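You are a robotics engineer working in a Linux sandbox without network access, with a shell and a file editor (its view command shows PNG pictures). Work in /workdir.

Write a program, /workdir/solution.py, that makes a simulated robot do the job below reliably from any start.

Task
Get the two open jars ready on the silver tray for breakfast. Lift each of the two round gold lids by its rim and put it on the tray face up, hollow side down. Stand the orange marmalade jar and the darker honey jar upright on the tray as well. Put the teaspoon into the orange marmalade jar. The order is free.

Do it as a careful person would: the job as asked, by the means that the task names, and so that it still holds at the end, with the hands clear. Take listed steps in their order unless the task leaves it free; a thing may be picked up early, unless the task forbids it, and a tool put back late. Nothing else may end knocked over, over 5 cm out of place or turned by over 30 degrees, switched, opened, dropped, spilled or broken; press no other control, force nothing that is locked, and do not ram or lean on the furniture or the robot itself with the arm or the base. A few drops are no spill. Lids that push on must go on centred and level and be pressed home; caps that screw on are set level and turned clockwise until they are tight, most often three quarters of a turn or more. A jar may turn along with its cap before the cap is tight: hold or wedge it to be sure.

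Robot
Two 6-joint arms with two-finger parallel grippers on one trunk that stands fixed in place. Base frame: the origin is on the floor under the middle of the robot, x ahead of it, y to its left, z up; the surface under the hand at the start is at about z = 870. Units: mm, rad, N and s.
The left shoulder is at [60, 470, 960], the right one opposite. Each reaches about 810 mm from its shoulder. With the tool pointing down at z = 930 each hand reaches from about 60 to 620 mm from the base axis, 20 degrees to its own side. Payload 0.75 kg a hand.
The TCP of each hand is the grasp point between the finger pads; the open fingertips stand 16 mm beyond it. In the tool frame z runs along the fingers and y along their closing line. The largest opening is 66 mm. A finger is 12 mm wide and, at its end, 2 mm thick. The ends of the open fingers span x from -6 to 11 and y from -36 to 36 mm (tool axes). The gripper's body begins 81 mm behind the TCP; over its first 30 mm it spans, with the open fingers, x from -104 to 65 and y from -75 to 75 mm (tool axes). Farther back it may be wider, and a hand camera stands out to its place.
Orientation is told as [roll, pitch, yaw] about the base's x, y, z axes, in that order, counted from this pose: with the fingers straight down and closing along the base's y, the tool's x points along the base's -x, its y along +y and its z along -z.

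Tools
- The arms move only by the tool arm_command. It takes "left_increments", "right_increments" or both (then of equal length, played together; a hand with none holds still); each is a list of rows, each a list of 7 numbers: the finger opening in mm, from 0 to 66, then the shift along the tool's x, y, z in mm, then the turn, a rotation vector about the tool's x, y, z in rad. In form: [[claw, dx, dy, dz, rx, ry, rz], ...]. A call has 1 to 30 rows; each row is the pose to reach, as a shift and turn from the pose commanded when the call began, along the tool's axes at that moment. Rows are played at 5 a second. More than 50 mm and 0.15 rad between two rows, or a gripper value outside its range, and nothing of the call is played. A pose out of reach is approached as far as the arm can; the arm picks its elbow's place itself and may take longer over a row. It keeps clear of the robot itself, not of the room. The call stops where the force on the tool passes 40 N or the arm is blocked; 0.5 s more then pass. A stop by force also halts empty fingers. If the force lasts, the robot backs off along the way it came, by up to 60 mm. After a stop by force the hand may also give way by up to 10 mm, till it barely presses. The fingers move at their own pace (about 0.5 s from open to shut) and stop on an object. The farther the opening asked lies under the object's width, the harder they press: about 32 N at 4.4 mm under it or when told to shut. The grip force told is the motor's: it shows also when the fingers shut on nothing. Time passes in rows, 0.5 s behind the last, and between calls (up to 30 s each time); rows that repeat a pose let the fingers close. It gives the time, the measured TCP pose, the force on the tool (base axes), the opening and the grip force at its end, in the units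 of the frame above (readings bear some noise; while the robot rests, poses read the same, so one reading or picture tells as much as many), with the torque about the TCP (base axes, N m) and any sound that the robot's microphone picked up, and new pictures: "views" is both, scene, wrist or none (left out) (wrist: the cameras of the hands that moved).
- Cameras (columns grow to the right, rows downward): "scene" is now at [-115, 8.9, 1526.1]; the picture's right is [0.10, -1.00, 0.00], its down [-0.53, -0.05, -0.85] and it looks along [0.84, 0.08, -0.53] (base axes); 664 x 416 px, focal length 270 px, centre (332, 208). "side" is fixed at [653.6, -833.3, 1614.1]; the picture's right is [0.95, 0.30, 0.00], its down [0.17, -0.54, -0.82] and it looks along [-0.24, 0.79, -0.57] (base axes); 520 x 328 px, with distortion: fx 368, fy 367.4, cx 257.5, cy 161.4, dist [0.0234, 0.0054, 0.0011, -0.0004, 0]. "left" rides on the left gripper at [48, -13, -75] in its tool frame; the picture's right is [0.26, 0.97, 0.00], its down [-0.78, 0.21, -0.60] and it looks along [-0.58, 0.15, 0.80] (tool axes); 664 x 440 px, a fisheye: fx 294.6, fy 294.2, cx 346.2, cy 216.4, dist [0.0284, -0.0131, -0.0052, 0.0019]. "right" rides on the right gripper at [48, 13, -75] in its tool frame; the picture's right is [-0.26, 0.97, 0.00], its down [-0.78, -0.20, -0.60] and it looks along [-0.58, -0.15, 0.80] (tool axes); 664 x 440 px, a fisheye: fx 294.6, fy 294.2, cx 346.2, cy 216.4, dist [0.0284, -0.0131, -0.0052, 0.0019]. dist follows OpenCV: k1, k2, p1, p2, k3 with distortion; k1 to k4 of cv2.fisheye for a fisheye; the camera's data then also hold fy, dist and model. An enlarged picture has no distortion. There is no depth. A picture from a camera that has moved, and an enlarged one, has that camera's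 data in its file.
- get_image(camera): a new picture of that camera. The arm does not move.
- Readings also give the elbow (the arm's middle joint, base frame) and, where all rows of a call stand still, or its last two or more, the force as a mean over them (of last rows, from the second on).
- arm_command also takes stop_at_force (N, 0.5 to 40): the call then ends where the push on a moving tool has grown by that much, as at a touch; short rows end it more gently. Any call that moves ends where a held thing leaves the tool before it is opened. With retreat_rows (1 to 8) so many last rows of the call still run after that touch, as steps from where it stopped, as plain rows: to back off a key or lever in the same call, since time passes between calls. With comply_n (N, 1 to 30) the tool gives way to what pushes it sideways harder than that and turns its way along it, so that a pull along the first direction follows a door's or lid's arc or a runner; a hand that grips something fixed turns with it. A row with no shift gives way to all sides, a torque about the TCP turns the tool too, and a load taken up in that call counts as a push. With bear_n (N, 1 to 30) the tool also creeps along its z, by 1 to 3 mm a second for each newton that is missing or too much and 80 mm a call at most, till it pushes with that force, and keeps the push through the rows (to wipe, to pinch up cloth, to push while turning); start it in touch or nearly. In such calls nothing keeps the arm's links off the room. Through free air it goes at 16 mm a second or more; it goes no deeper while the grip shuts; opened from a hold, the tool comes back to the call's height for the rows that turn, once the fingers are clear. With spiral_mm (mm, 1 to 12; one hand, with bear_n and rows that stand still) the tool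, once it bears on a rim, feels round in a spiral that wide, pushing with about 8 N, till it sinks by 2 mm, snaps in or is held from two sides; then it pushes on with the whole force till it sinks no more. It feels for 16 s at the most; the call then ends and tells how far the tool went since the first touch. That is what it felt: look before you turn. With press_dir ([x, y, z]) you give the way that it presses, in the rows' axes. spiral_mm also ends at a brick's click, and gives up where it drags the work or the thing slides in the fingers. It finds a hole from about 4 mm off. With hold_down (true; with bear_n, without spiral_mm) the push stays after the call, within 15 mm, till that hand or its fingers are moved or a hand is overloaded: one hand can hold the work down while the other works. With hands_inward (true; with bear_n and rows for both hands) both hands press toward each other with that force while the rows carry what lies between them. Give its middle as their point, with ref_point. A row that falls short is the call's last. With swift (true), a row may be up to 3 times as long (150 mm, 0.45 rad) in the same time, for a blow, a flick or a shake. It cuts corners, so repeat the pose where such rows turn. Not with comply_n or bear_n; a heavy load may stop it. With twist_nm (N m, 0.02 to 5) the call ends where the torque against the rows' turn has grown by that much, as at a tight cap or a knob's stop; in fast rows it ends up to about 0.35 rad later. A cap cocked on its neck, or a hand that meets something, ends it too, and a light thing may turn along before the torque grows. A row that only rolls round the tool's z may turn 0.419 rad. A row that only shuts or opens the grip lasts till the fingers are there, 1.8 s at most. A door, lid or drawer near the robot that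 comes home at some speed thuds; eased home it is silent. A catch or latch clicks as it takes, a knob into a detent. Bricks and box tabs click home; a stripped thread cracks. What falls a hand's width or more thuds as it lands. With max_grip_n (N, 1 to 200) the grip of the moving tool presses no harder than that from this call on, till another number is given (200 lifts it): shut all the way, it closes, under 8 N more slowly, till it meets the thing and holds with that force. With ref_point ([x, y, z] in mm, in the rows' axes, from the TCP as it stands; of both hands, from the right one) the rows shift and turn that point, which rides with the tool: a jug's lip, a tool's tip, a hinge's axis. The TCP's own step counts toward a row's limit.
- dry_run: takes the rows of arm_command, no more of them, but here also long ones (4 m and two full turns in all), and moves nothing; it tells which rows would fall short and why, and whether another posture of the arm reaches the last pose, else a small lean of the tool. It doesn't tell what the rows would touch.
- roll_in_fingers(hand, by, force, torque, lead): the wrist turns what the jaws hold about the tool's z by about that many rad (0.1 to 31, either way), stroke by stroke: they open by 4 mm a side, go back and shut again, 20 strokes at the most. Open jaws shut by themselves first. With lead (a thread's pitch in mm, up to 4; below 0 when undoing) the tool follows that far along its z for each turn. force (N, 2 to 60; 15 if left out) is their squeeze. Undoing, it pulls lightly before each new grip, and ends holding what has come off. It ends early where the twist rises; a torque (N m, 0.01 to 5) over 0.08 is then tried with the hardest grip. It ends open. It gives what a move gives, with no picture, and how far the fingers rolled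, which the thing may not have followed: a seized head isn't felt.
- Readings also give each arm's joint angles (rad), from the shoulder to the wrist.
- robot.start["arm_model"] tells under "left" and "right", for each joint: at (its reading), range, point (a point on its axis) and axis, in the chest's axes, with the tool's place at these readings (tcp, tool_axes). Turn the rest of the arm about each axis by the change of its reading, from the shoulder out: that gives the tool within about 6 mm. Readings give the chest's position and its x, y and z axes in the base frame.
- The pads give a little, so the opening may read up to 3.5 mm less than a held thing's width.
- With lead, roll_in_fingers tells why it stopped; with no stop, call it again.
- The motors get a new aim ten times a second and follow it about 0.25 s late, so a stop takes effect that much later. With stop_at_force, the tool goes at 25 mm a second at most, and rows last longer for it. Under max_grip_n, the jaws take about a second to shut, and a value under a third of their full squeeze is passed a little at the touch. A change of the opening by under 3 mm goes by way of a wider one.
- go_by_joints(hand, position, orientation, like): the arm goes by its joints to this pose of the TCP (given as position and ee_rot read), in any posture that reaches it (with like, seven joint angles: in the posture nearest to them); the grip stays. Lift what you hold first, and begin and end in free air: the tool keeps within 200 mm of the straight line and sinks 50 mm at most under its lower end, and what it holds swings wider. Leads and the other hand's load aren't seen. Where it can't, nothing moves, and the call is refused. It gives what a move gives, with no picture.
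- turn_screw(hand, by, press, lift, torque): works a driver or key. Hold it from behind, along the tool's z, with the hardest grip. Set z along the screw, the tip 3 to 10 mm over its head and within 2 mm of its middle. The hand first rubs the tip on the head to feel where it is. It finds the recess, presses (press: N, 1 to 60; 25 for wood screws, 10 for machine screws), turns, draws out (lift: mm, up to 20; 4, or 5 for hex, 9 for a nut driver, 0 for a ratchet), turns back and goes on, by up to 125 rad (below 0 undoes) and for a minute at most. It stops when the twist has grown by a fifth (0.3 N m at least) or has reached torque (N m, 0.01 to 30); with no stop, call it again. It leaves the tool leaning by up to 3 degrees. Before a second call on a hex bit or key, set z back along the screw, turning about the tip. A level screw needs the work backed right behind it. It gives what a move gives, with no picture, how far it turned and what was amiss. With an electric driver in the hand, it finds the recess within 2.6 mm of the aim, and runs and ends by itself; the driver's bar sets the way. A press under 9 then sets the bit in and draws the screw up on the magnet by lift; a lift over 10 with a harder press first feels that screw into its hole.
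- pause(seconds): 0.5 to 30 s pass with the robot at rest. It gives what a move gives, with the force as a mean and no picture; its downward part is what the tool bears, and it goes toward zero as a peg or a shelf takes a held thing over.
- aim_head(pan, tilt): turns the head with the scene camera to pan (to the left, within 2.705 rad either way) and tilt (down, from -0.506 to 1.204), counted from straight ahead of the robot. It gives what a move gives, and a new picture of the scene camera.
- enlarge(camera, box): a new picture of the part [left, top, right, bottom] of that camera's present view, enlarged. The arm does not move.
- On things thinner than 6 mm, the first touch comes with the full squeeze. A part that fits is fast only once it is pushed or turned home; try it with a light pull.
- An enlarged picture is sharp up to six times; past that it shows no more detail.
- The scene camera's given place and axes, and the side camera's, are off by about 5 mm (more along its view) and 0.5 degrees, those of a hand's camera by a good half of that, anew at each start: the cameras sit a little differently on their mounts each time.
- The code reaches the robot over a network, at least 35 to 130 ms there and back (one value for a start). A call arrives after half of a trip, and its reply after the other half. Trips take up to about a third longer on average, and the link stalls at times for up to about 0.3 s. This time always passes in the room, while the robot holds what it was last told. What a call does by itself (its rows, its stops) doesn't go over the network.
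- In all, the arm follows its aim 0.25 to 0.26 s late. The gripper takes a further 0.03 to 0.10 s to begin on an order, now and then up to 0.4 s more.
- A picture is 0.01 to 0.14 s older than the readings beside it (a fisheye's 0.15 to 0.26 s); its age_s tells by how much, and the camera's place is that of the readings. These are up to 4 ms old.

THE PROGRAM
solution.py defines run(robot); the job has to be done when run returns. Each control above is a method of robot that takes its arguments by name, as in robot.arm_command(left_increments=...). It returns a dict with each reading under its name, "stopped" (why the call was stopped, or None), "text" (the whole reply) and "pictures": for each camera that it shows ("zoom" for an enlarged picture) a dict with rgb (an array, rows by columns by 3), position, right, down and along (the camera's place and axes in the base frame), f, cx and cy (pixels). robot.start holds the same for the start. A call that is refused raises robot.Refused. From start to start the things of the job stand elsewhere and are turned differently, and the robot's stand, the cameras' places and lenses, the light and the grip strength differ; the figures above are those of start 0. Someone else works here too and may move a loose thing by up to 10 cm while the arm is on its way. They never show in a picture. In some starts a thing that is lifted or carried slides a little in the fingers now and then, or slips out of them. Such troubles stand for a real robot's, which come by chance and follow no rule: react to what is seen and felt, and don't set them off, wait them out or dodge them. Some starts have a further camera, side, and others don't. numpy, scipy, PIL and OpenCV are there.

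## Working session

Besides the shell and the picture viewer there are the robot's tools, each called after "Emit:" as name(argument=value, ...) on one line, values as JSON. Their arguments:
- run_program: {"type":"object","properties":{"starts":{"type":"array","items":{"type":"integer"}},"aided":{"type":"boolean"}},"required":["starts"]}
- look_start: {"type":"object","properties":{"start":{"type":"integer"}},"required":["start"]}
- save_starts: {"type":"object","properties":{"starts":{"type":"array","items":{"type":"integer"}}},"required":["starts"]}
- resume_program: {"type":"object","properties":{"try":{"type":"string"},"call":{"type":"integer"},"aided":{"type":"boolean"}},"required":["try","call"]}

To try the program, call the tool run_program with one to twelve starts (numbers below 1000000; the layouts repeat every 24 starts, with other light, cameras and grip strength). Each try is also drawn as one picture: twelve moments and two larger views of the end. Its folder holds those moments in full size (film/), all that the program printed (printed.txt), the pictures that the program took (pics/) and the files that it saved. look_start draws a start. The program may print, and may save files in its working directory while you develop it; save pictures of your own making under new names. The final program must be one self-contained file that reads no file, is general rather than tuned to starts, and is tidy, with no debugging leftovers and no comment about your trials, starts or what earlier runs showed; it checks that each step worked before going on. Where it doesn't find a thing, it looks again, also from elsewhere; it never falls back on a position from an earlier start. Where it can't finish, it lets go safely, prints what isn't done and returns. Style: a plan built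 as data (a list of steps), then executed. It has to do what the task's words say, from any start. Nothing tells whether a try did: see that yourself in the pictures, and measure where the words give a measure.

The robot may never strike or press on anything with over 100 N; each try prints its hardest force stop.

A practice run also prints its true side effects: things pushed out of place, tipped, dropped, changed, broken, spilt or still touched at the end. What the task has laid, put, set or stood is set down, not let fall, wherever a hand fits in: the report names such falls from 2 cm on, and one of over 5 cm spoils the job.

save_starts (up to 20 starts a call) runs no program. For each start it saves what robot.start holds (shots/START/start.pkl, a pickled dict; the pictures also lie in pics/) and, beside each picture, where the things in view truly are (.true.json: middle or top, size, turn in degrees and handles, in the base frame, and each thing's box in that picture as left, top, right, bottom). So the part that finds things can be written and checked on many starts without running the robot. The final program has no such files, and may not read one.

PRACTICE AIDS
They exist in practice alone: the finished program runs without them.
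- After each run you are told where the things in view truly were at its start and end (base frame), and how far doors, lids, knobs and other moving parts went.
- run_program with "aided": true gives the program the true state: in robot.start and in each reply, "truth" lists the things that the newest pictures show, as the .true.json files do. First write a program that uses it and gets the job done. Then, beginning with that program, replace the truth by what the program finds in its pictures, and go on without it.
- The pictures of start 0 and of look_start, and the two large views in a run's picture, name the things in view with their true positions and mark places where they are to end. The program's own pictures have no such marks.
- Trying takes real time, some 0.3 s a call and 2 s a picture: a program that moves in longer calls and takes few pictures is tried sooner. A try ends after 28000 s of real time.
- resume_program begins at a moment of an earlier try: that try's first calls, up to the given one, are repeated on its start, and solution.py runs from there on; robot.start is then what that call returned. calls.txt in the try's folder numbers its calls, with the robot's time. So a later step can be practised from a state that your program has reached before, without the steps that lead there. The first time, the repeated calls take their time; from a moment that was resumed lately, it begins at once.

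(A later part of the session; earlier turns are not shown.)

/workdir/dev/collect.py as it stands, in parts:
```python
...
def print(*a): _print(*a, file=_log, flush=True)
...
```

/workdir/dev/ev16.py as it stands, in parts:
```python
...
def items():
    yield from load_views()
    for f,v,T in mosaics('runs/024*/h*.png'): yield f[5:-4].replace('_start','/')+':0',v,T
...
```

View /workdir/runs/058_start174/film.png

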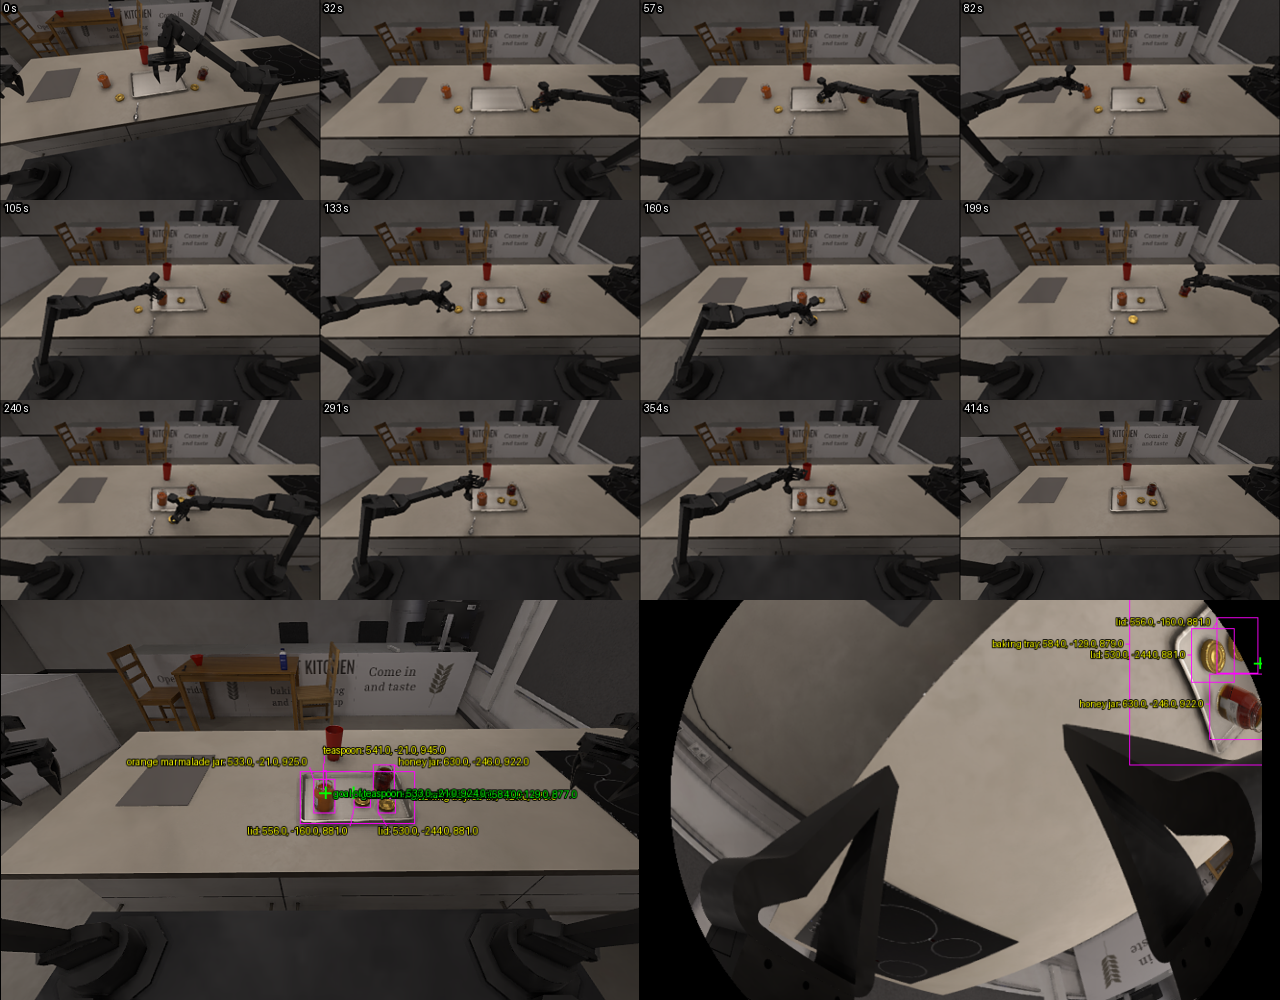

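```bash
cd /workdir && for s in $(seq 165 176); do echo "$s surveys $(grep -c aim_head runs/058_start$s/calls.txt) calls at $(grep aim_head runs/058_start$s/calls.txt | cut -d' ' -f1 | tr '\n' ' ')"; done; ls runs/058_start174/pics | tail -30 | tr '\n' ' '; python - <<'E'
from PIL import Image, ImageDraw
import glob,numpy as np,json
T={165:50,166:101,167:-125,168:96,169:14,170:-141,171:-299,172:-60,173:-55,174:-129,175:-48,176:193}
W=Image.new('RGB',(4*400,3*330))
for k,(s,y) in enumerate(T.items()):
    z=sorted(glob.glob(f'/workdir/runs/058_start{s}/pics/*zoom*.png'))[-2:]
    a=np.hstack([np.array(Image.open(f).convert('RGB')) for f in z]); cx=int(664-y*0.57)
    im=Image.fromarray(np.clip(a*1.3,0,255).astype(np.uint8)).crop((cx-150,75,cx+150,322)).resize((400,330),Image.LANCZOS)
    ImageDraw.Draw(im).text((5,5),str(s),fill=(255,255,0)); W.paste(im,(400*(k%4),330*(k//4)))
W.save('/workdir/dev/m.png')
E
```

```text
165 surveys 6 calls at 5 36 66 97 126 166 
166 surveys 6 calls at 5 34 71 103 133 175 
167 surveys 6 calls at 5 40 70 104 135 175 
168 surveys 6 calls at 5 34 71 102 135 173 
169 surveys 6 calls at 5 34 65 97 125 165 
170 surveys 6 calls at 5 36 69 98 134 173 
171 surveys 7 calls at 5 38 69 104 135 167 206 
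172 surveys 6 calls at 5 34 63 92 124 164 
173 surveys 6 calls at 5 36 68 103 132 173 
174 surveys 8 calls at 5 37 69 102 131 160 191 230 
175 surveys 6 calls at 5 34 63 95 126 166 
176 surveys 7 calls at 5 35 64 96 134 137 176 
202_left.json 202_left.png 204_left.json 204_left.png 222_scene.json 222_scene.png 223_zoom.json 223_zoom.png 224_zoom.json 224_zoom.png 227_left.json 227_left.png 229_left.json 229_left.png 233_left.json 233_left.png 236_left.json 236_left.png 238_left.json 238_left.png 252_left.json 252_left.png 254_left.json 254_left.png 264_scene.json 264_scene.png 265_zoom.json 265_zoom.png 266_zoom.json 266_zoom.png 
```

View /workdir/dev/m.png

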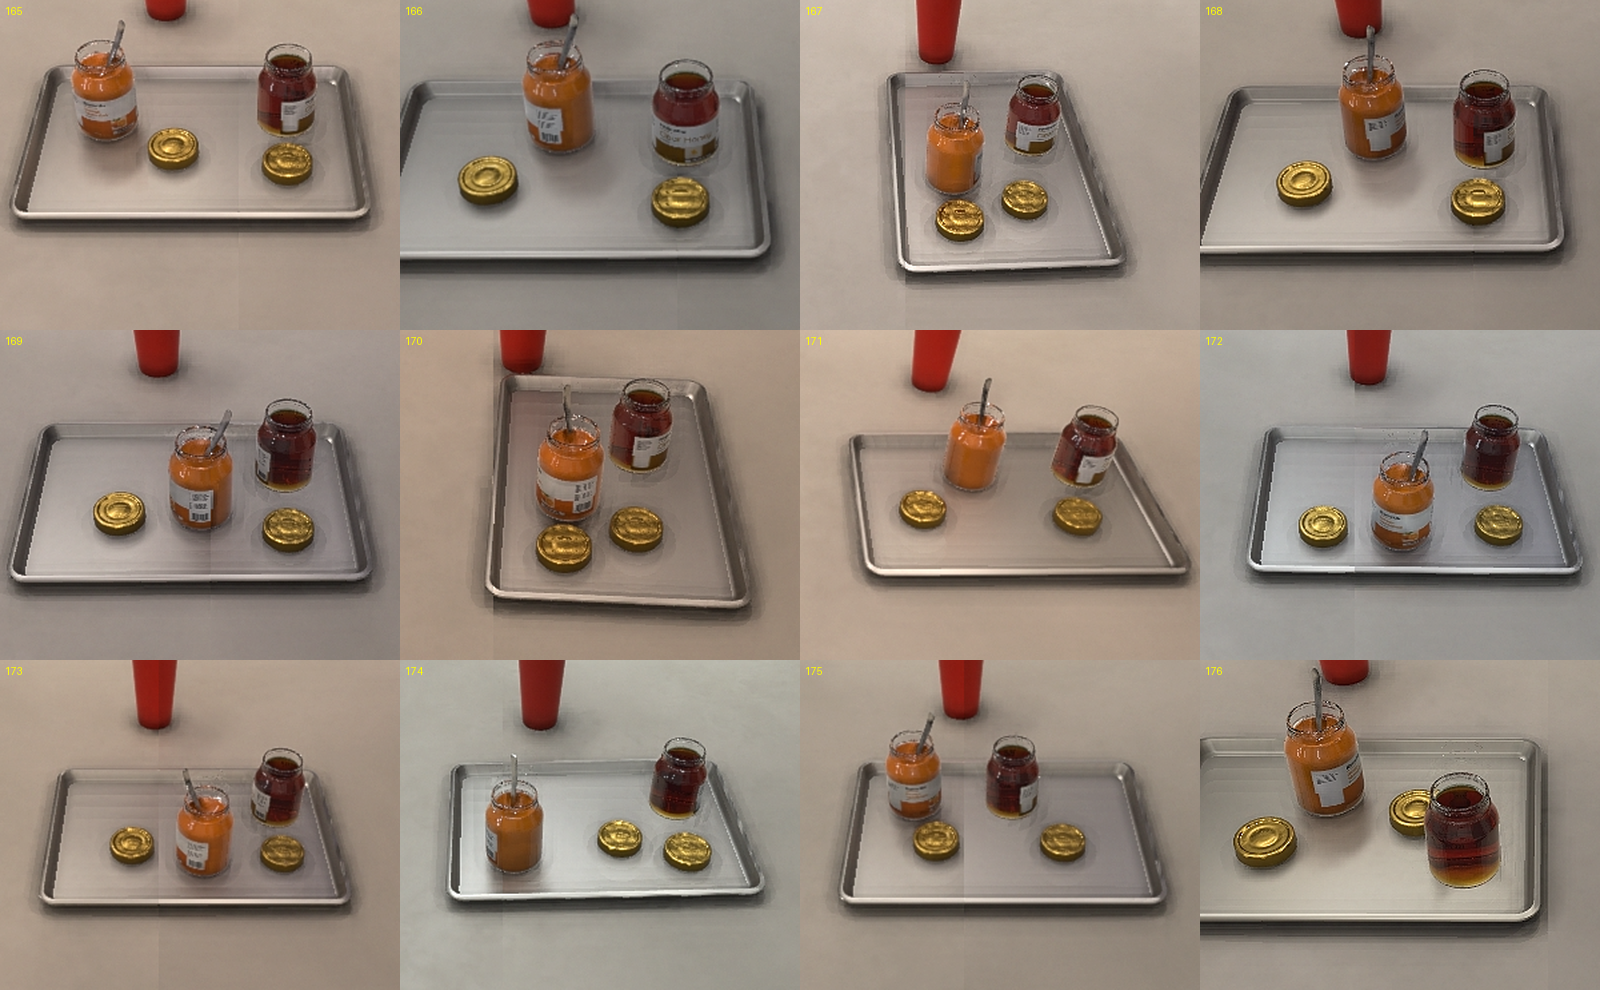

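```bash
cd /workdir && sed -n '160,193p' runs/058_start174/calls.txt | awk '{printf "%s:%s:%s ", $1,$2,substr($4,1,3)}'; echo; ls runs/058_start174/pics | grep png | awk -F_ '$1>=183 && $1<=224' | tr '\n' ' '; cmp solution.py dev/final.py && echo same; python - <<'E'
from PIL import Image
import glob,numpy as np
fs=[f for f in sorted(glob.glob('/workdir/runs/058_start174/pics/*_left.png')) if 185<=int(f.split('/')[-1][:3])<=222]
print(fs)
W=Image.new('RGB',(3*500,2*331))
for k,f in enumerate(fs[-6:]): W.paste(Image.open(f).convert('RGB').resize((500,331)),(500*(k%3),331*(k//3)))
W.save('/workdir/dev/m.png')
E
```

```text
160:275.4:aim 161:275.4:enl 162:275.5:enl 163:284.1:arm 164:289.2:arm 165:289.3:get 166:291.0:arm 167:291.0:get 168:293.3:arm 169:295.1:arm 170:295.1:get 171:300.1:arm 172:302.2:arm 173:302.3:get 174:304.4:arm 175:304.5:get 176:306.0:arm 177:307.1:arm 178:308.5:arm 179:309.6:arm 180:311.0:arm 181:312.6:arm 182:313.5:arm 183:315.3:arm 184:316.4:arm 185:318.5:arm 186:321.4:arm 187:323.6:arm 188:330.2:arm 189:334.1:arm 190:334.9:go_ 191:336.0:aim 192:336.0:enl 193:336.1:enl 
188_scene.png 189_zoom.png 190_zoom.png 193_left.png 196_left.png 199_left.png 202_left.png 204_left.png 222_scene.png 223_zoom.png 224_zoom.png same
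['/workdir/runs/058_start174/pics/193_left.png', '/workdir/runs/058_start174/pics/196_left.png', '/workdir/runs/058_start174/pics/199_left.png', '/workdir/runs/058_start174/pics/202_left.png', '/workdir/runs/058_start174/pics/204_left.png']
```

View /workdir/dev/m.png

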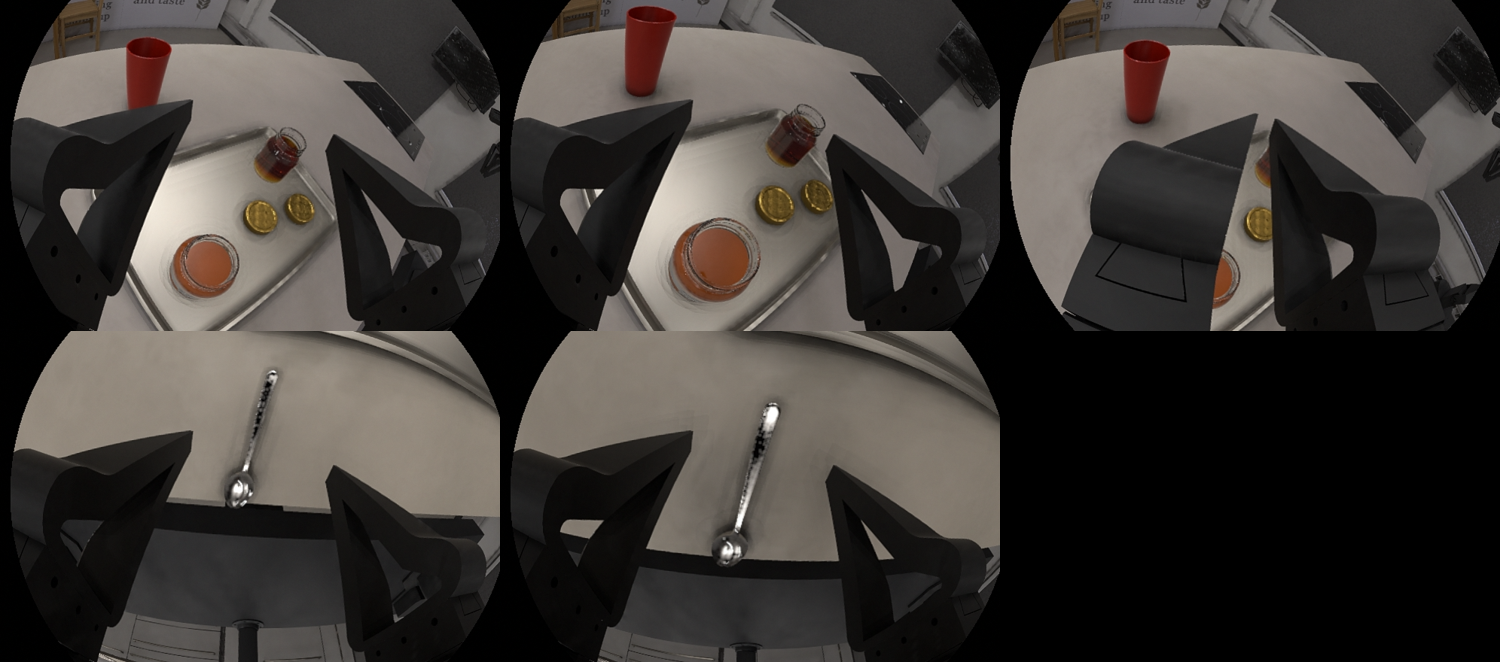

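Emit:
run_program(starts=[177,178,179,180,181,182,183,184,185,186,187,188])

```text
start 177: the program ran to its end; ended at 308 s after 167 calls; force stops 0; side effects: none; picture: runs/059_start177/film.png
truly, at the start (base frame, mm): lid middle [470.0, 240.0, 877.0], turned -180.0 degrees; baking tray middle [560.0, -20.0, 879.0], turned -90.0 degrees; lid middle [470.0, -280.0, 877.0], turned -180.0 degrees; honey jar middle [637.0, -335.0, 918.0], turned -61.0 degrees; orange marmalade jar middle [560.0, 316.0, 921.0], turned 70.0 degrees; teaspoon middle [359.0, 206.0, 877.0], turned -91.0 degrees
truly, at the end (base frame, mm): lid middle [508.0, 87.0, 881.0], turned 168.0 degrees; baking tray middle [561.0, -19.0, 879.0], turned -90.0 degrees; lid middle [537.0, -98.0, 881.0], turned -167.0 degrees; honey jar middle [515.0, 1.0, 922.0], turned -29.0 degrees; orange marmalade jar middle [609.0, 89.0, 925.0], turned 50.0 degrees; teaspoon middle [617.0, 85.0, 944.0], turned 174.0 degrees
truly, parts that move: island upper wide drawer slides from 0 (shut) to 430 (open) mm: 0 at the start, 0 to 0 on the way, 0 at the end
Lids and jars are on the tray, the teaspoon is in the marmalade.

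start 178: the program ran to its end; ended at 299 s after 167 calls; force stops 0; side effects: none; picture: runs/059_start178/film.png
truly, at the start (base frame, mm): lid middle [470.0, 355.0, 877.0], turned -180.0 degrees; baking tray middle [571.0, 110.0, 879.0], turned -87.0 degrees; lid middle [470.0, -165.0, 877.0], turned -180.0 degrees; honey jar middle [653.0, -224.0, 918.0], turned 177.0 degrees; orange marmalade jar middle [638.0, 389.0, 921.0], turned -83.0 degrees; teaspoon middle [321.0, 130.0, 877.0], turned 21.0 degrees
truly, at the end (base frame, mm): lid middle [542.0, 131.0, 881.0], turned 161.0 degrees; baking tray middle [571.0, 110.0, 879.0], turned -87.0 degrees; lid middle [524.0, -2.0, 881.0], turned -171.0 degrees; honey jar middle [605.0, 0.0, 922.0], turned -165.0 degrees; orange marmalade jar middle [631.0, 188.0, 925.0], turned -101.0 degrees; teaspoon middle [634.0, 183.0, 943.0], turned 107.0 degrees; hob power key middle [399.0, -875.0, 874.0], slid to -0.0 (shut 0.0, open 2.0); hob minus key middle [399.0, -915.0, 874.0], slid to -0.0 (shut 0.0, open 2.0)
truly, parts that move: hob power key slides from 0 (shut) to 2 (open) mm: -0 at the start, -0 to -0 on the way, -0 at the end; hob minus key slides from 0 (shut) to 2 (open) mm: -0 at the start, -0 to -0 on the way, -0 at the end; island upper wide drawer slides from 0 (shut) to 430 (open) mm: 0 at the start, 0 to 0 on the way, 0 at the end
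Lids and jars are on the tray, the teaspoon is in the marmalade.

start 179: the program ran to its end; ended at 363 s after 196 calls; force stops 0; side effects: none; picture: runs/059_start179/film.png
truly, at the start (base frame, mm): lid middle [470.0, 175.0, 877.0], turned 180.0 degrees; baking tray middle [560.0, -85.0, 879.0], turned -90.0 degrees; lid middle [470.0, -345.0, 877.0], turned 180.0 degrees; honey jar middle [699.0, -341.0, 918.0], turned -30.0 degrees; orange marmalade jar middle [697.0, 243.0, 921.0], turned 43.0 degrees; teaspoon middle [348.0, 69.0, 877.0], turned 50.0 degrees
truly, at the end (base frame, mm): lid middle [505.0, -34.0, 881.0], turned 167.0 degrees; baking tray middle [560.0, -85.0, 879.0], turned -90.0 degrees; lid middle [530.0, -166.0, 881.0], turned -165.0 degrees; honey jar middle [596.0, -98.0, 922.0], turned -7.0 degrees; orange marmalade jar middle [579.0, 29.0, 925.0], turned 24.0 degrees; teaspoon middle [585.0, 24.0, 944.0], turned 112.0 degrees; hob power key middle [399.0, -875.0, 874.0], slid to -0.0 (shut 0.0, open 2.0); hob minus key middle [399.0, -915.0, 874.0], slid to -0.0 (shut 0.0, open 2.0)
truly, parts that move: hob power key slides from 0 (shut) to 2 (open) mm: -0 at the start, -0 to -0 on the way, -0 at the end; hob minus key slides from 0 (shut) to 2 (open) mm: -0 at the start, -0 to -0 on the way, -0 at the end; island upper wide drawer slides from 0 (shut) to 430 (open) mm: 0 at the start, 0 to 0 on the way, 0 at the end
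Lids and jars are on the tray, the teaspoon is in the marmalade.

start 180: the program ran to its end; ended at 324 s after 172 calls; force stops 0; side effects: none; picture: runs/059_start180/film.png
truly, at the start (base frame, mm): lid middle [470.0, -118.0, 877.0], turned -180.0 degrees; baking tray middle [594.0, -372.0, 879.0], turned -1.0 degrees; lid middle [470.0, -638.0, 877.0], turned -180.0 degrees; honey jar middle [704.0, -616.0, 918.0], turned 159.0 degrees; orange marmalade jar middle [695.0, -158.0, 921.0], turned 154.0 degrees; teaspoon middle [286.0, -182.0, 877.0], turned 91.0 degrees
truly, at the end (base frame, mm): lid middle [497.0, -330.0, 881.0], turned 157.0 degrees; baking tray middle [594.0, -372.0, 879.0], turned -1.0 degrees; lid middle [601.0, -393.0, 881.0], turned -150.0 degrees; honey jar middle [457.0, -424.0, 922.0], turned 176.0 degrees; orange marmalade jar middle [703.0, -335.0, 925.0], turned 140.0 degrees; teaspoon middle [710.0, -334.0, 943.0], turned 167.0 degrees
truly, parts that move: island upper wide drawer slides from 0 (shut) to 430 (open) mm: 0 at the start, 0 to 0 on the way, 0 at the end
Lids and jars are on the tray, the teaspoon is in the marmalade.

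start 181: the program ran to its end; ended at 449 s after 229 calls; force stops 0; side effects: honey jar was let fall 3 cm into its place; picture: runs/059_start181/film.png
truly, at the start (base frame, mm): lid middle [520.0, 392.0, 877.0], turned -180.0 degrees; baking tray middle [610.0, 132.0, 879.0], turned -90.0 degrees; lid middle [520.0, -128.0, 877.0], turned -180.0 degrees; honey jar middle [630.0, -176.0, 918.0], turned -96.0 degrees; orange marmalade jar middle [631.0, 509.0, 921.0], turned 145.0 degrees; teaspoon middle [389.0, 226.0, 877.0], turned -112.0 degrees
truly, at the end (base frame, mm): lid middle [587.0, 157.0, 881.0], turned 159.0 degrees; baking tray middle [610.0, 131.0, 879.0], turned -90.0 degrees; lid middle [554.0, 246.0, 881.0], turned -134.0 degrees; honey jar middle [594.0, -16.0, 922.0], turned -105.0 degrees; orange marmalade jar middle [680.0, 222.0, 925.0], turned 120.0 degrees; teaspoon middle [568.0, 210.0, 881.0], turned -146.0 degrees
truly, parts that move: island upper wide drawer slides from 0 (shut) to 430 (open) mm: 0 at the start, 0 to 0 on the way, 0 at the end
Lids and jars are on the tray, the teaspoon is in the marmalade.

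start 182: the program ran to its end; ended at 327 s after 171 calls; force stops 0; side effects: none; picture: runs/059_start182/film.png
truly, at the start (base frame, mm): lid middle [470.0, 342.0, 877.0], turned -180.0 degrees; baking tray middle [560.0, 82.0, 879.0], turned -90.0 degrees; lid middle [470.0, -178.0, 877.0], turned -180.0 degrees; honey jar middle [656.0, -287.0, 918.0], turned 75.0 degrees; orange marmalade jar middle [688.0, 419.0, 921.0], turned -5.0 degrees; teaspoon middle [324.0, 110.0, 877.0], turned -96.0 degrees
truly, at the end (base frame, mm): lid middle [530.0, 109.0, 881.0], turned 160.0 degrees; baking tray middle [560.0, 82.0, 879.0], turned -90.0 degrees; lid middle [500.0, -28.0, 881.0], turned -171.0 degrees; honey jar middle [600.0, -40.0, 922.0], turned 96.0 degrees; orange marmalade jar middle [623.0, 162.0, 925.0], turned -30.0 degrees; teaspoon middle [632.0, 163.0, 945.0], turned -157.0 degrees; hob power key middle [399.0, -875.0, 874.0], slid to -0.0 (shut 0.0, open 2.0); hob minus key middle [399.0, -915.0, 874.0], slid to -0.0 (shut 0.0, open 2.0)
truly, parts that move: hob power key slides from 0 (shut) to 2 (open) mm: -0 at the start, -0 to -0 on the way, -0 at the end; hob minus key slides from 0 (shut) to 2 (open) mm: -0 at the start, -0 to -0 on the way, -0 at the end; island upper wide drawer slides from 0 (shut) to 430 (open) mm: 0 at the start, 0 to 0 on the way, 0 at the end
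Lids and jars are on the tray, the teaspoon is in the marmalade.

start 183: the program ran to its end; ended at 300 s after 162 calls; force stops 0; side effects: none; picture: runs/059_start183/film.png
truly, at the start (base frame, mm): lid middle [470.0, 477.0, 877.0], turned -180.0 degrees; baking tray middle [560.0, 217.0, 879.0], turned -90.0 degrees; lid middle [470.0, -43.0, 877.0], turned -180.0 degrees; honey jar middle [601.0, -125.0, 918.0], turned -55.0 degrees; orange marmalade jar middle [689.0, 482.0, 921.0], turned -39.0 degrees; teaspoon middle [339.0, 337.0, 877.0], turned 58.0 degrees
truly, at the end (base frame, mm): lid middle [535.0, 249.0, 881.0], turned 154.0 degrees; baking tray middle [560.0, 217.0, 879.0], turned -90.0 degrees; lid middle [510.0, 329.0, 881.0], turned -146.0 degrees; honey jar middle [502.0, 106.0, 922.0], turned -35.0 degrees; orange marmalade jar middle [614.0, 317.0, 925.0], turned -61.0 degrees; teaspoon middle [620.0, 315.0, 943.0], turned 134.0 degrees; hob power key middle [399.0, -875.0, 874.0], slid to -0.0 (shut 0.0, open 2.0); hob minus key middle [399.0, -915.0, 874.0], slid to -0.0 (shut 0.0, open 2.0)
truly, parts that move: hob power key slides from 0 (shut) to 2 (open) mm: -0 at the start, -0 to -0 on the way, -0 at the end; hob minus key slides from 0 (shut) to 2 (open) mm: -0 at the start, -0 to -0 on the way, -0 at the end; island upper wide drawer slides from 0 (shut) to 430 (open) mm: 0 at the start, 0 to 0 on the way, 0 at the end
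Lids and jars are on the tray, the teaspoon is in the marmalade.

start 184: the program ran to its end; ended at 369 s after 205 calls; force stops 0; side effects: none; picture: runs/059_start184/film.png
truly, at the start (base frame, mm): lid middle [520.0, 405.0, 877.0], turned -180.0 degrees; baking tray middle [610.0, 145.0, 879.0], turned -90.0 degrees; lid middle [520.0, -115.0, 877.0], turned -180.0 degrees; honey jar middle [719.0, -130.0, 918.0], turned -118.0 degrees; orange marmalade jar middle [727.0, 416.0, 921.0], turned 5.0 degrees; teaspoon middle [397.0, 328.0, 877.0], turned -106.0 degrees
truly, at the end (base frame, mm): lid middle [557.0, 132.0, 881.0], turned 153.0 degrees; baking tray middle [610.0, 145.0, 879.0], turned -90.0 degrees; lid middle [572.0, 231.0, 881.0], turned -130.0 degrees; honey jar middle [563.0, 32.0, 922.0], turned -100.0 degrees; orange marmalade jar middle [659.0, 162.0, 925.0], turned -16.0 degrees; teaspoon middle [667.0, 166.0, 944.0], turned 177.0 degrees; hob power key middle [449.0, -825.0, 874.0], slid to -0.0 (shut 0.0, open 2.0); hob minus key middle [449.0, -865.0, 874.0], slid to -0.0 (shut 0.0, open 2.0); hob plus key middle [449.0, -905.0, 874.0], slid to -0.0 (shut 0.0, open 2.0)
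truly, parts that move: hob power key slides from 0 (shut) to 2 (open) mm: -0 at the start, -0 to -0 on the way, -0 at the end; hob minus key slides from 0 (shut) to 2 (open) mm: -0 at the start, -0 to -0 on the way, -0 at the end; hob plus key slides from 0 (shut) to 2 (open) mm: -0 at the start, -0 to -0 on the way, -0 at the end; island upper wide drawer slides from 0 (shut) to 430 (open) mm: 0 at the start, 0 to 0 on the way, 0 at the end
Lids and jars are on the tray, the teaspoon is in the marmalade.

start 185: the program ran to its end; ended at 297 s after 167 calls; force stops 0; side effects: none; picture: runs/059_start185/film.png
truly, at the start (base frame, mm): lid middle [470.0, 158.0, 877.0], turned 180.0 degrees; baking tray middle [569.0, -108.0, 879.0], turned 88.0 degrees; lid middle [470.0, -362.0, 877.0], turned 180.0 degrees; honey jar middle [650.0, -368.0, 918.0], turned 165.0 degrees; orange marmalade jar middle [645.0, 266.0, 921.0], turned 33.0 degrees; teaspoon middle [332.0, -14.0, 877.0], turned 24.0 degrees
truly, at the end (base frame, mm): lid middle [513.0, 3.0, 881.0], turned 171.0 degrees; baking tray middle [569.0, -108.0, 879.0], turned 88.0 degrees; lid middle [509.0, -217.0, 881.0], turned -166.0 degrees; honey jar middle [607.0, -221.0, 922.0], turned -179.0 degrees; orange marmalade jar middle [510.0, -96.0, 925.0], turned 0.0 degrees; teaspoon middle [517.0, -89.0, 944.0], turned -119.0 degrees
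truly, parts that move: island upper wide drawer slides from 0 (shut) to 430 (open) mm: 0 at the start, 0 to 0 on the way, 0 at the end
Lids and jars are on the tray, the teaspoon is in the marmalade.

start 186: the program ran to its end; ended at 320 s after 176 calls; force stops 0; side effects: none; picture: runs/059_start186/film.png
truly, at the start (base frame, mm): lid middle [470.0, 405.0, 877.0], turned -180.0 degrees; baking tray middle [560.0, 145.0, 879.0], turned -90.0 degrees; lid middle [470.0, -115.0, 877.0], turned -180.0 degrees; honey jar middle [585.0, -166.0, 918.0], turned 41.0 degrees; orange marmalade jar middle [568.0, 417.0, 921.0], turned 58.0 degrees; teaspoon middle [328.0, 232.0, 877.0], turned 17.0 degrees
truly, at the end (base frame, mm): lid middle [500.0, 165.0, 881.0], turned 154.0 degrees; baking tray middle [560.0, 145.0, 879.0], turned -90.0 degrees; lid middle [502.0, 37.0, 881.0], turned -173.0 degrees; honey jar middle [580.0, 32.0, 922.0], turned 55.0 degrees; orange marmalade jar middle [603.0, 221.0, 925.0], turned 41.0 degrees; teaspoon middle [610.0, 219.0, 943.0], turned 130.0 degrees; hob power key middle [399.0, -875.0, 874.0], slid to -0.0 (shut 0.0, open 2.0); hob minus key middle [399.0, -915.0, 874.0], slid to -0.0 (shut 0.0, open 2.0)
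truly, parts that move: hob power key slides from 0 (shut) to 2 (open) mm: -0 at the start, -0 to -0 on the way, -0 at the end; hob minus key slides from 0 (shut) to 2 (open) mm: -0 at the start, -0 to -0 on the way, -0 at the end; island upper wide drawer slides from 0 (shut) to 430 (open) mm: 0 at the start, 0 to 0 on the way, 0 at the end
Lids and jars are on the tray, the teaspoon is in the marmalade.

start 187: the program ran to its end; ended at 315 s after 175 calls; force stops 0; side effects: none; picture: runs/059_start187/film.png
truly, at the start (base frame, mm): lid middle [470.0, 390.0, 877.0], turned -180.0 degrees; baking tray middle [591.0, 104.0, 879.0], turned 0.0 degrees; lid middle [470.0, -130.0, 877.0], turned -180.0 degrees; honey jar middle [547.0, -251.0, 918.0], turned 58.0 degrees; orange marmalade jar middle [572.0, 347.0, 921.0], turned -107.0 degrees; teaspoon middle [344.0, 84.0, 877.0], turned -86.0 degrees
truly, at the end (base frame, mm): lid middle [474.0, 148.0, 881.0], turned 150.0 degrees; baking tray middle [591.0, 104.0, 879.0], turned 0.0 degrees; lid middle [477.0, 50.0, 881.0], turned -176.0 degrees; honey jar middle [555.0, 47.0, 922.0], turned 80.0 degrees; orange marmalade jar middle [616.0, 158.0, 925.0], turned -123.0 degrees; teaspoon middle [626.0, 163.0, 946.0], turned -110.0 degrees; hob power key middle [399.0, -825.0, 874.0], slid to -0.0 (shut 0.0, open 2.0); hob minus key middle [399.0, -865.0, 874.0], slid to -0.0 (shut 0.0, open 2.0); hob plus key middle [399.0, -905.0, 874.0], slid to -0.0 (shut 0.0, open 2.0)
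truly, parts that move: hob power key slides from 0 (shut) to 2 (open) mm: -0 at the start, -0 to -0 on the way, -0 at the end; hob minus key slides from 0 (shut) to 2 (open) mm: -0 at the start, -0 to -0 on the way, -0 at the end; hob plus key slides from 0 (shut) to 2 (open) mm: -0 at the start, -0 to -0 on the way, -0 at the end; island upper wide drawer slides from 0 (shut) to 430 (open) mm: 0 at the start, 0 to 0 on the way, 0 at the end
Lids and jars are on the tray, the teaspoon is in the marmalade.

start 188: the program ran to its end; ended at 310 s after 170 calls; force stops 0; side effects: none; picture: runs/059_start188/film.png
truly, at the start (base frame, mm): lid middle [470.0, 402.0, 877.0], turned -180.0 degrees; baking tray middle [543.0, 131.0, 879.0], turned 3.0 degrees; lid middle [470.0, -118.0, 877.0], turned -180.0 degrees; honey jar middle [555.0, -164.0, 918.0], turned -79.0 degrees; orange marmalade jar middle [661.0, 397.0, 921.0], turned 60.0 degrees; teaspoon middle [345.0, 365.0, 877.0], turned 63.0 degrees
truly, at the end (base frame, mm): lid middle [450.0, 150.0, 881.0], turned 150.0 degrees; baking tray middle [543.0, 131.0, 879.0], turned 3.0 degrees; lid middle [428.0, 74.0, 881.0], turned -165.0 degrees; honey jar middle [507.0, 79.0, 922.0], turned -59.0 degrees; orange marmalade jar middle [590.0, 167.0, 925.0], turned 46.0 degrees; teaspoon middle [596.0, 162.0, 944.0], turned 117.0 degrees; hob power key middle [399.0, -875.0, 874.0], slid to -0.0 (shut 0.0, open 2.0); hob minus key middle [399.0, -915.0, 874.0], slid to -0.0 (shut 0.0, open 2.0)
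truly, parts that move: hob power key slides from 0 (shut) to 2 (open) mm: -0 at the start, -0 to -0 on the way, -0 at the end; hob minus key slides from 0 (shut) to 2 (open) mm: -0 at the start, -0 to -0 on the way, -0 at the end; island upper wide drawer slides from 0 (shut) to 430 (open) mm: 0 at the start, 0 to 0 on the way, 0 at the end
Lids and jars are on the tray, the teaspoon is in the marmalade.
```

View /workdir/runs/059_start181/film.png

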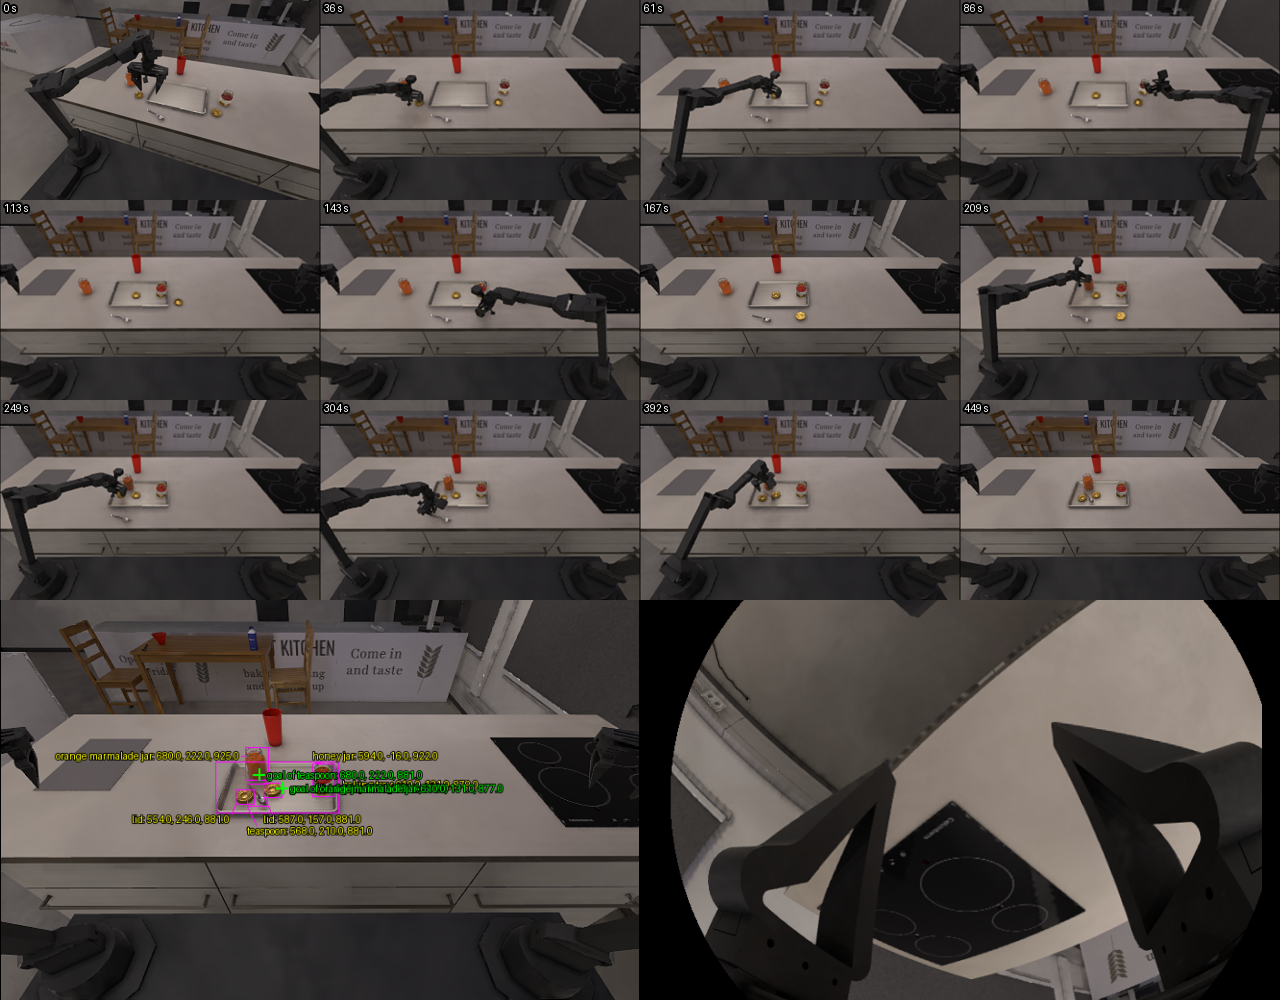

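```bash
cd /workdir; for s in $(seq 177 188); do echo "$s surveys at $(grep aim_head runs/059_start$s/calls.txt | cut -d' ' -f1 | tr '\n' ' ')"; done; sed -n '150,230p' runs/059_start181/calls.txt | awk '{printf "%s:%s:%s ", $1,$2,substr($4,1,3)}'; echo; ls runs/059_start181/pics | grep png | tr '\n' ' '
```

```text
177 surveys at 5 34 67 97 126 165 
178 surveys at 5 34 63 93 124 165 
179 surveys at 5 34 69 98 121 154 194 
180 surveys at 5 34 63 96 130 170 
181 surveys at 5 34 56 86 120 151 185 227 
182 surveys at 5 34 62 101 130 169 
183 surveys at 5 34 60 90 121 160 
184 surveys at 5 36 76 106 136 166 203 
185 surveys at 5 34 63 92 125 165 
186 surveys at 5 34 64 101 132 174 
187 surveys at 5 34 71 103 131 173 
188 surveys at 5 36 68 101 129 168 
150:272.1:go_ 151:273.2:aim 152:273.2:enl 153:273.3:enl 154:282.4:arm 155:286.5:arm 156:286.6:get 157:288.6:arm 158:288.6:get 159:290.9:arm 160:292.5:arm 161:292.5:get 162:298.1:arm 163:300.3:arm 164:300.4:get 165:302.3:arm 166:302.4:get 167:303.8:arm 168:305.0:arm 169:306.2:arm 170:307.3:arm 171:308.5:arm 172:309.9:arm 173:310.8:arm 174:312.4:arm 175:313.8:arm 176:315.3:arm 177:318.3:arm 178:322.0:arm 179:323.9:arm 180:326.9:arm 181:329.1:arm 182:335.7:arm 183:338.0:arm 184:338.8:go_ 185:339.9:aim 186:339.9:enl 187:340.0:enl 188:372.3:arm 189:376.5:arm 190:376.5:get 191:378.6:arm 192:378.6:get 193:380.7:arm 194:382.5:arm 195:382.5:get 196:387.5:arm 197:389.7:arm 198:389.8:get 199:391.9:arm 200:392.0:get 201:393.7:arm 202:394.9:arm 203:396.0:arm 204:397.4:arm 205:398.6:arm 206:400.1:arm 207:401.1:arm 208:402.7:arm 209:404.1:arm 210:405.6:arm 211:408.9:arm 212:413.9:arm 213:415.6:arm 214:415.7:get 215:417.5:arm 216:422.5:arm 217:427.6:arm 218:429.0:arm 219:430.4:arm 220:431.4:arm 221:432.9:arm 222:436.1:arm 223:438.3:arm 224:444.8:arm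 225:446.8:arm 226:447.6:go_ 227:448.7:aim 228:448.8:enl 229:448.8:enl 
000_left.png 000_right.png 000_scene.png 000_side.png 006_scene.png 007_zoom.png 008_zoom.png 012_left.png 014_left.png 017_left.png 042_scene.png 043_zoom.png 044_zoom.png 048_right.png 050_right.png 053_right.png 070_scene.png 071_zoom.png 072_zoom.png 076_right.png 078_right.png 080_right.png 105_scene.png 106_zoom.png 107_zoom.png 110_left.png 113_left.png 115_left.png 117_left.png 119_left.png 144_scene.png 145_zoom.png 146_zoom.png 149_left.png 152_left.png 154_left.png 178_scene.png 179_zoom.png 180_zoom.png 183_left.png 186_left.png 189_left.png 192_left.png 194_left.png 215_scene.png 216_zoom.png 217_zoom.png 221_left.png 223_left.png 226_left.png 229_left.png 232_left.png 247_left.png 261_scene.png 262_zoom.png 263_zoom.png 
```

```bash
cd /workdir && python - <<'E'
from PIL import Image
import numpy as np
P='/workdir/runs/059_start181/pics/'
W=Image.new('RGB',(1500,1150))
for k,(a,b) in enumerate([(179,180),(216,217),(262,263)]):
    im=np.hstack([np.array(Image.open(P+'%03d_zoom.png'%n).convert('RGB')) for n in (a,b)])
    W.paste(Image.fromarray(np.clip(im*1.4,0,255).astype(np.uint8)).crop((470,60,720,304)).resize((500,488),Image.LANCZOS),(500*k,0))
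for k,n in enumerate([221,223,226,229,232,247]):
    W.paste(Image.open(P+'%03d_left.png'%n).convert('RGB').resize((500,331)),(500*(k%3),488+331*(k//3)))
W.save('/workdir/dev/m.png')
E
```

```text
(no output)
```

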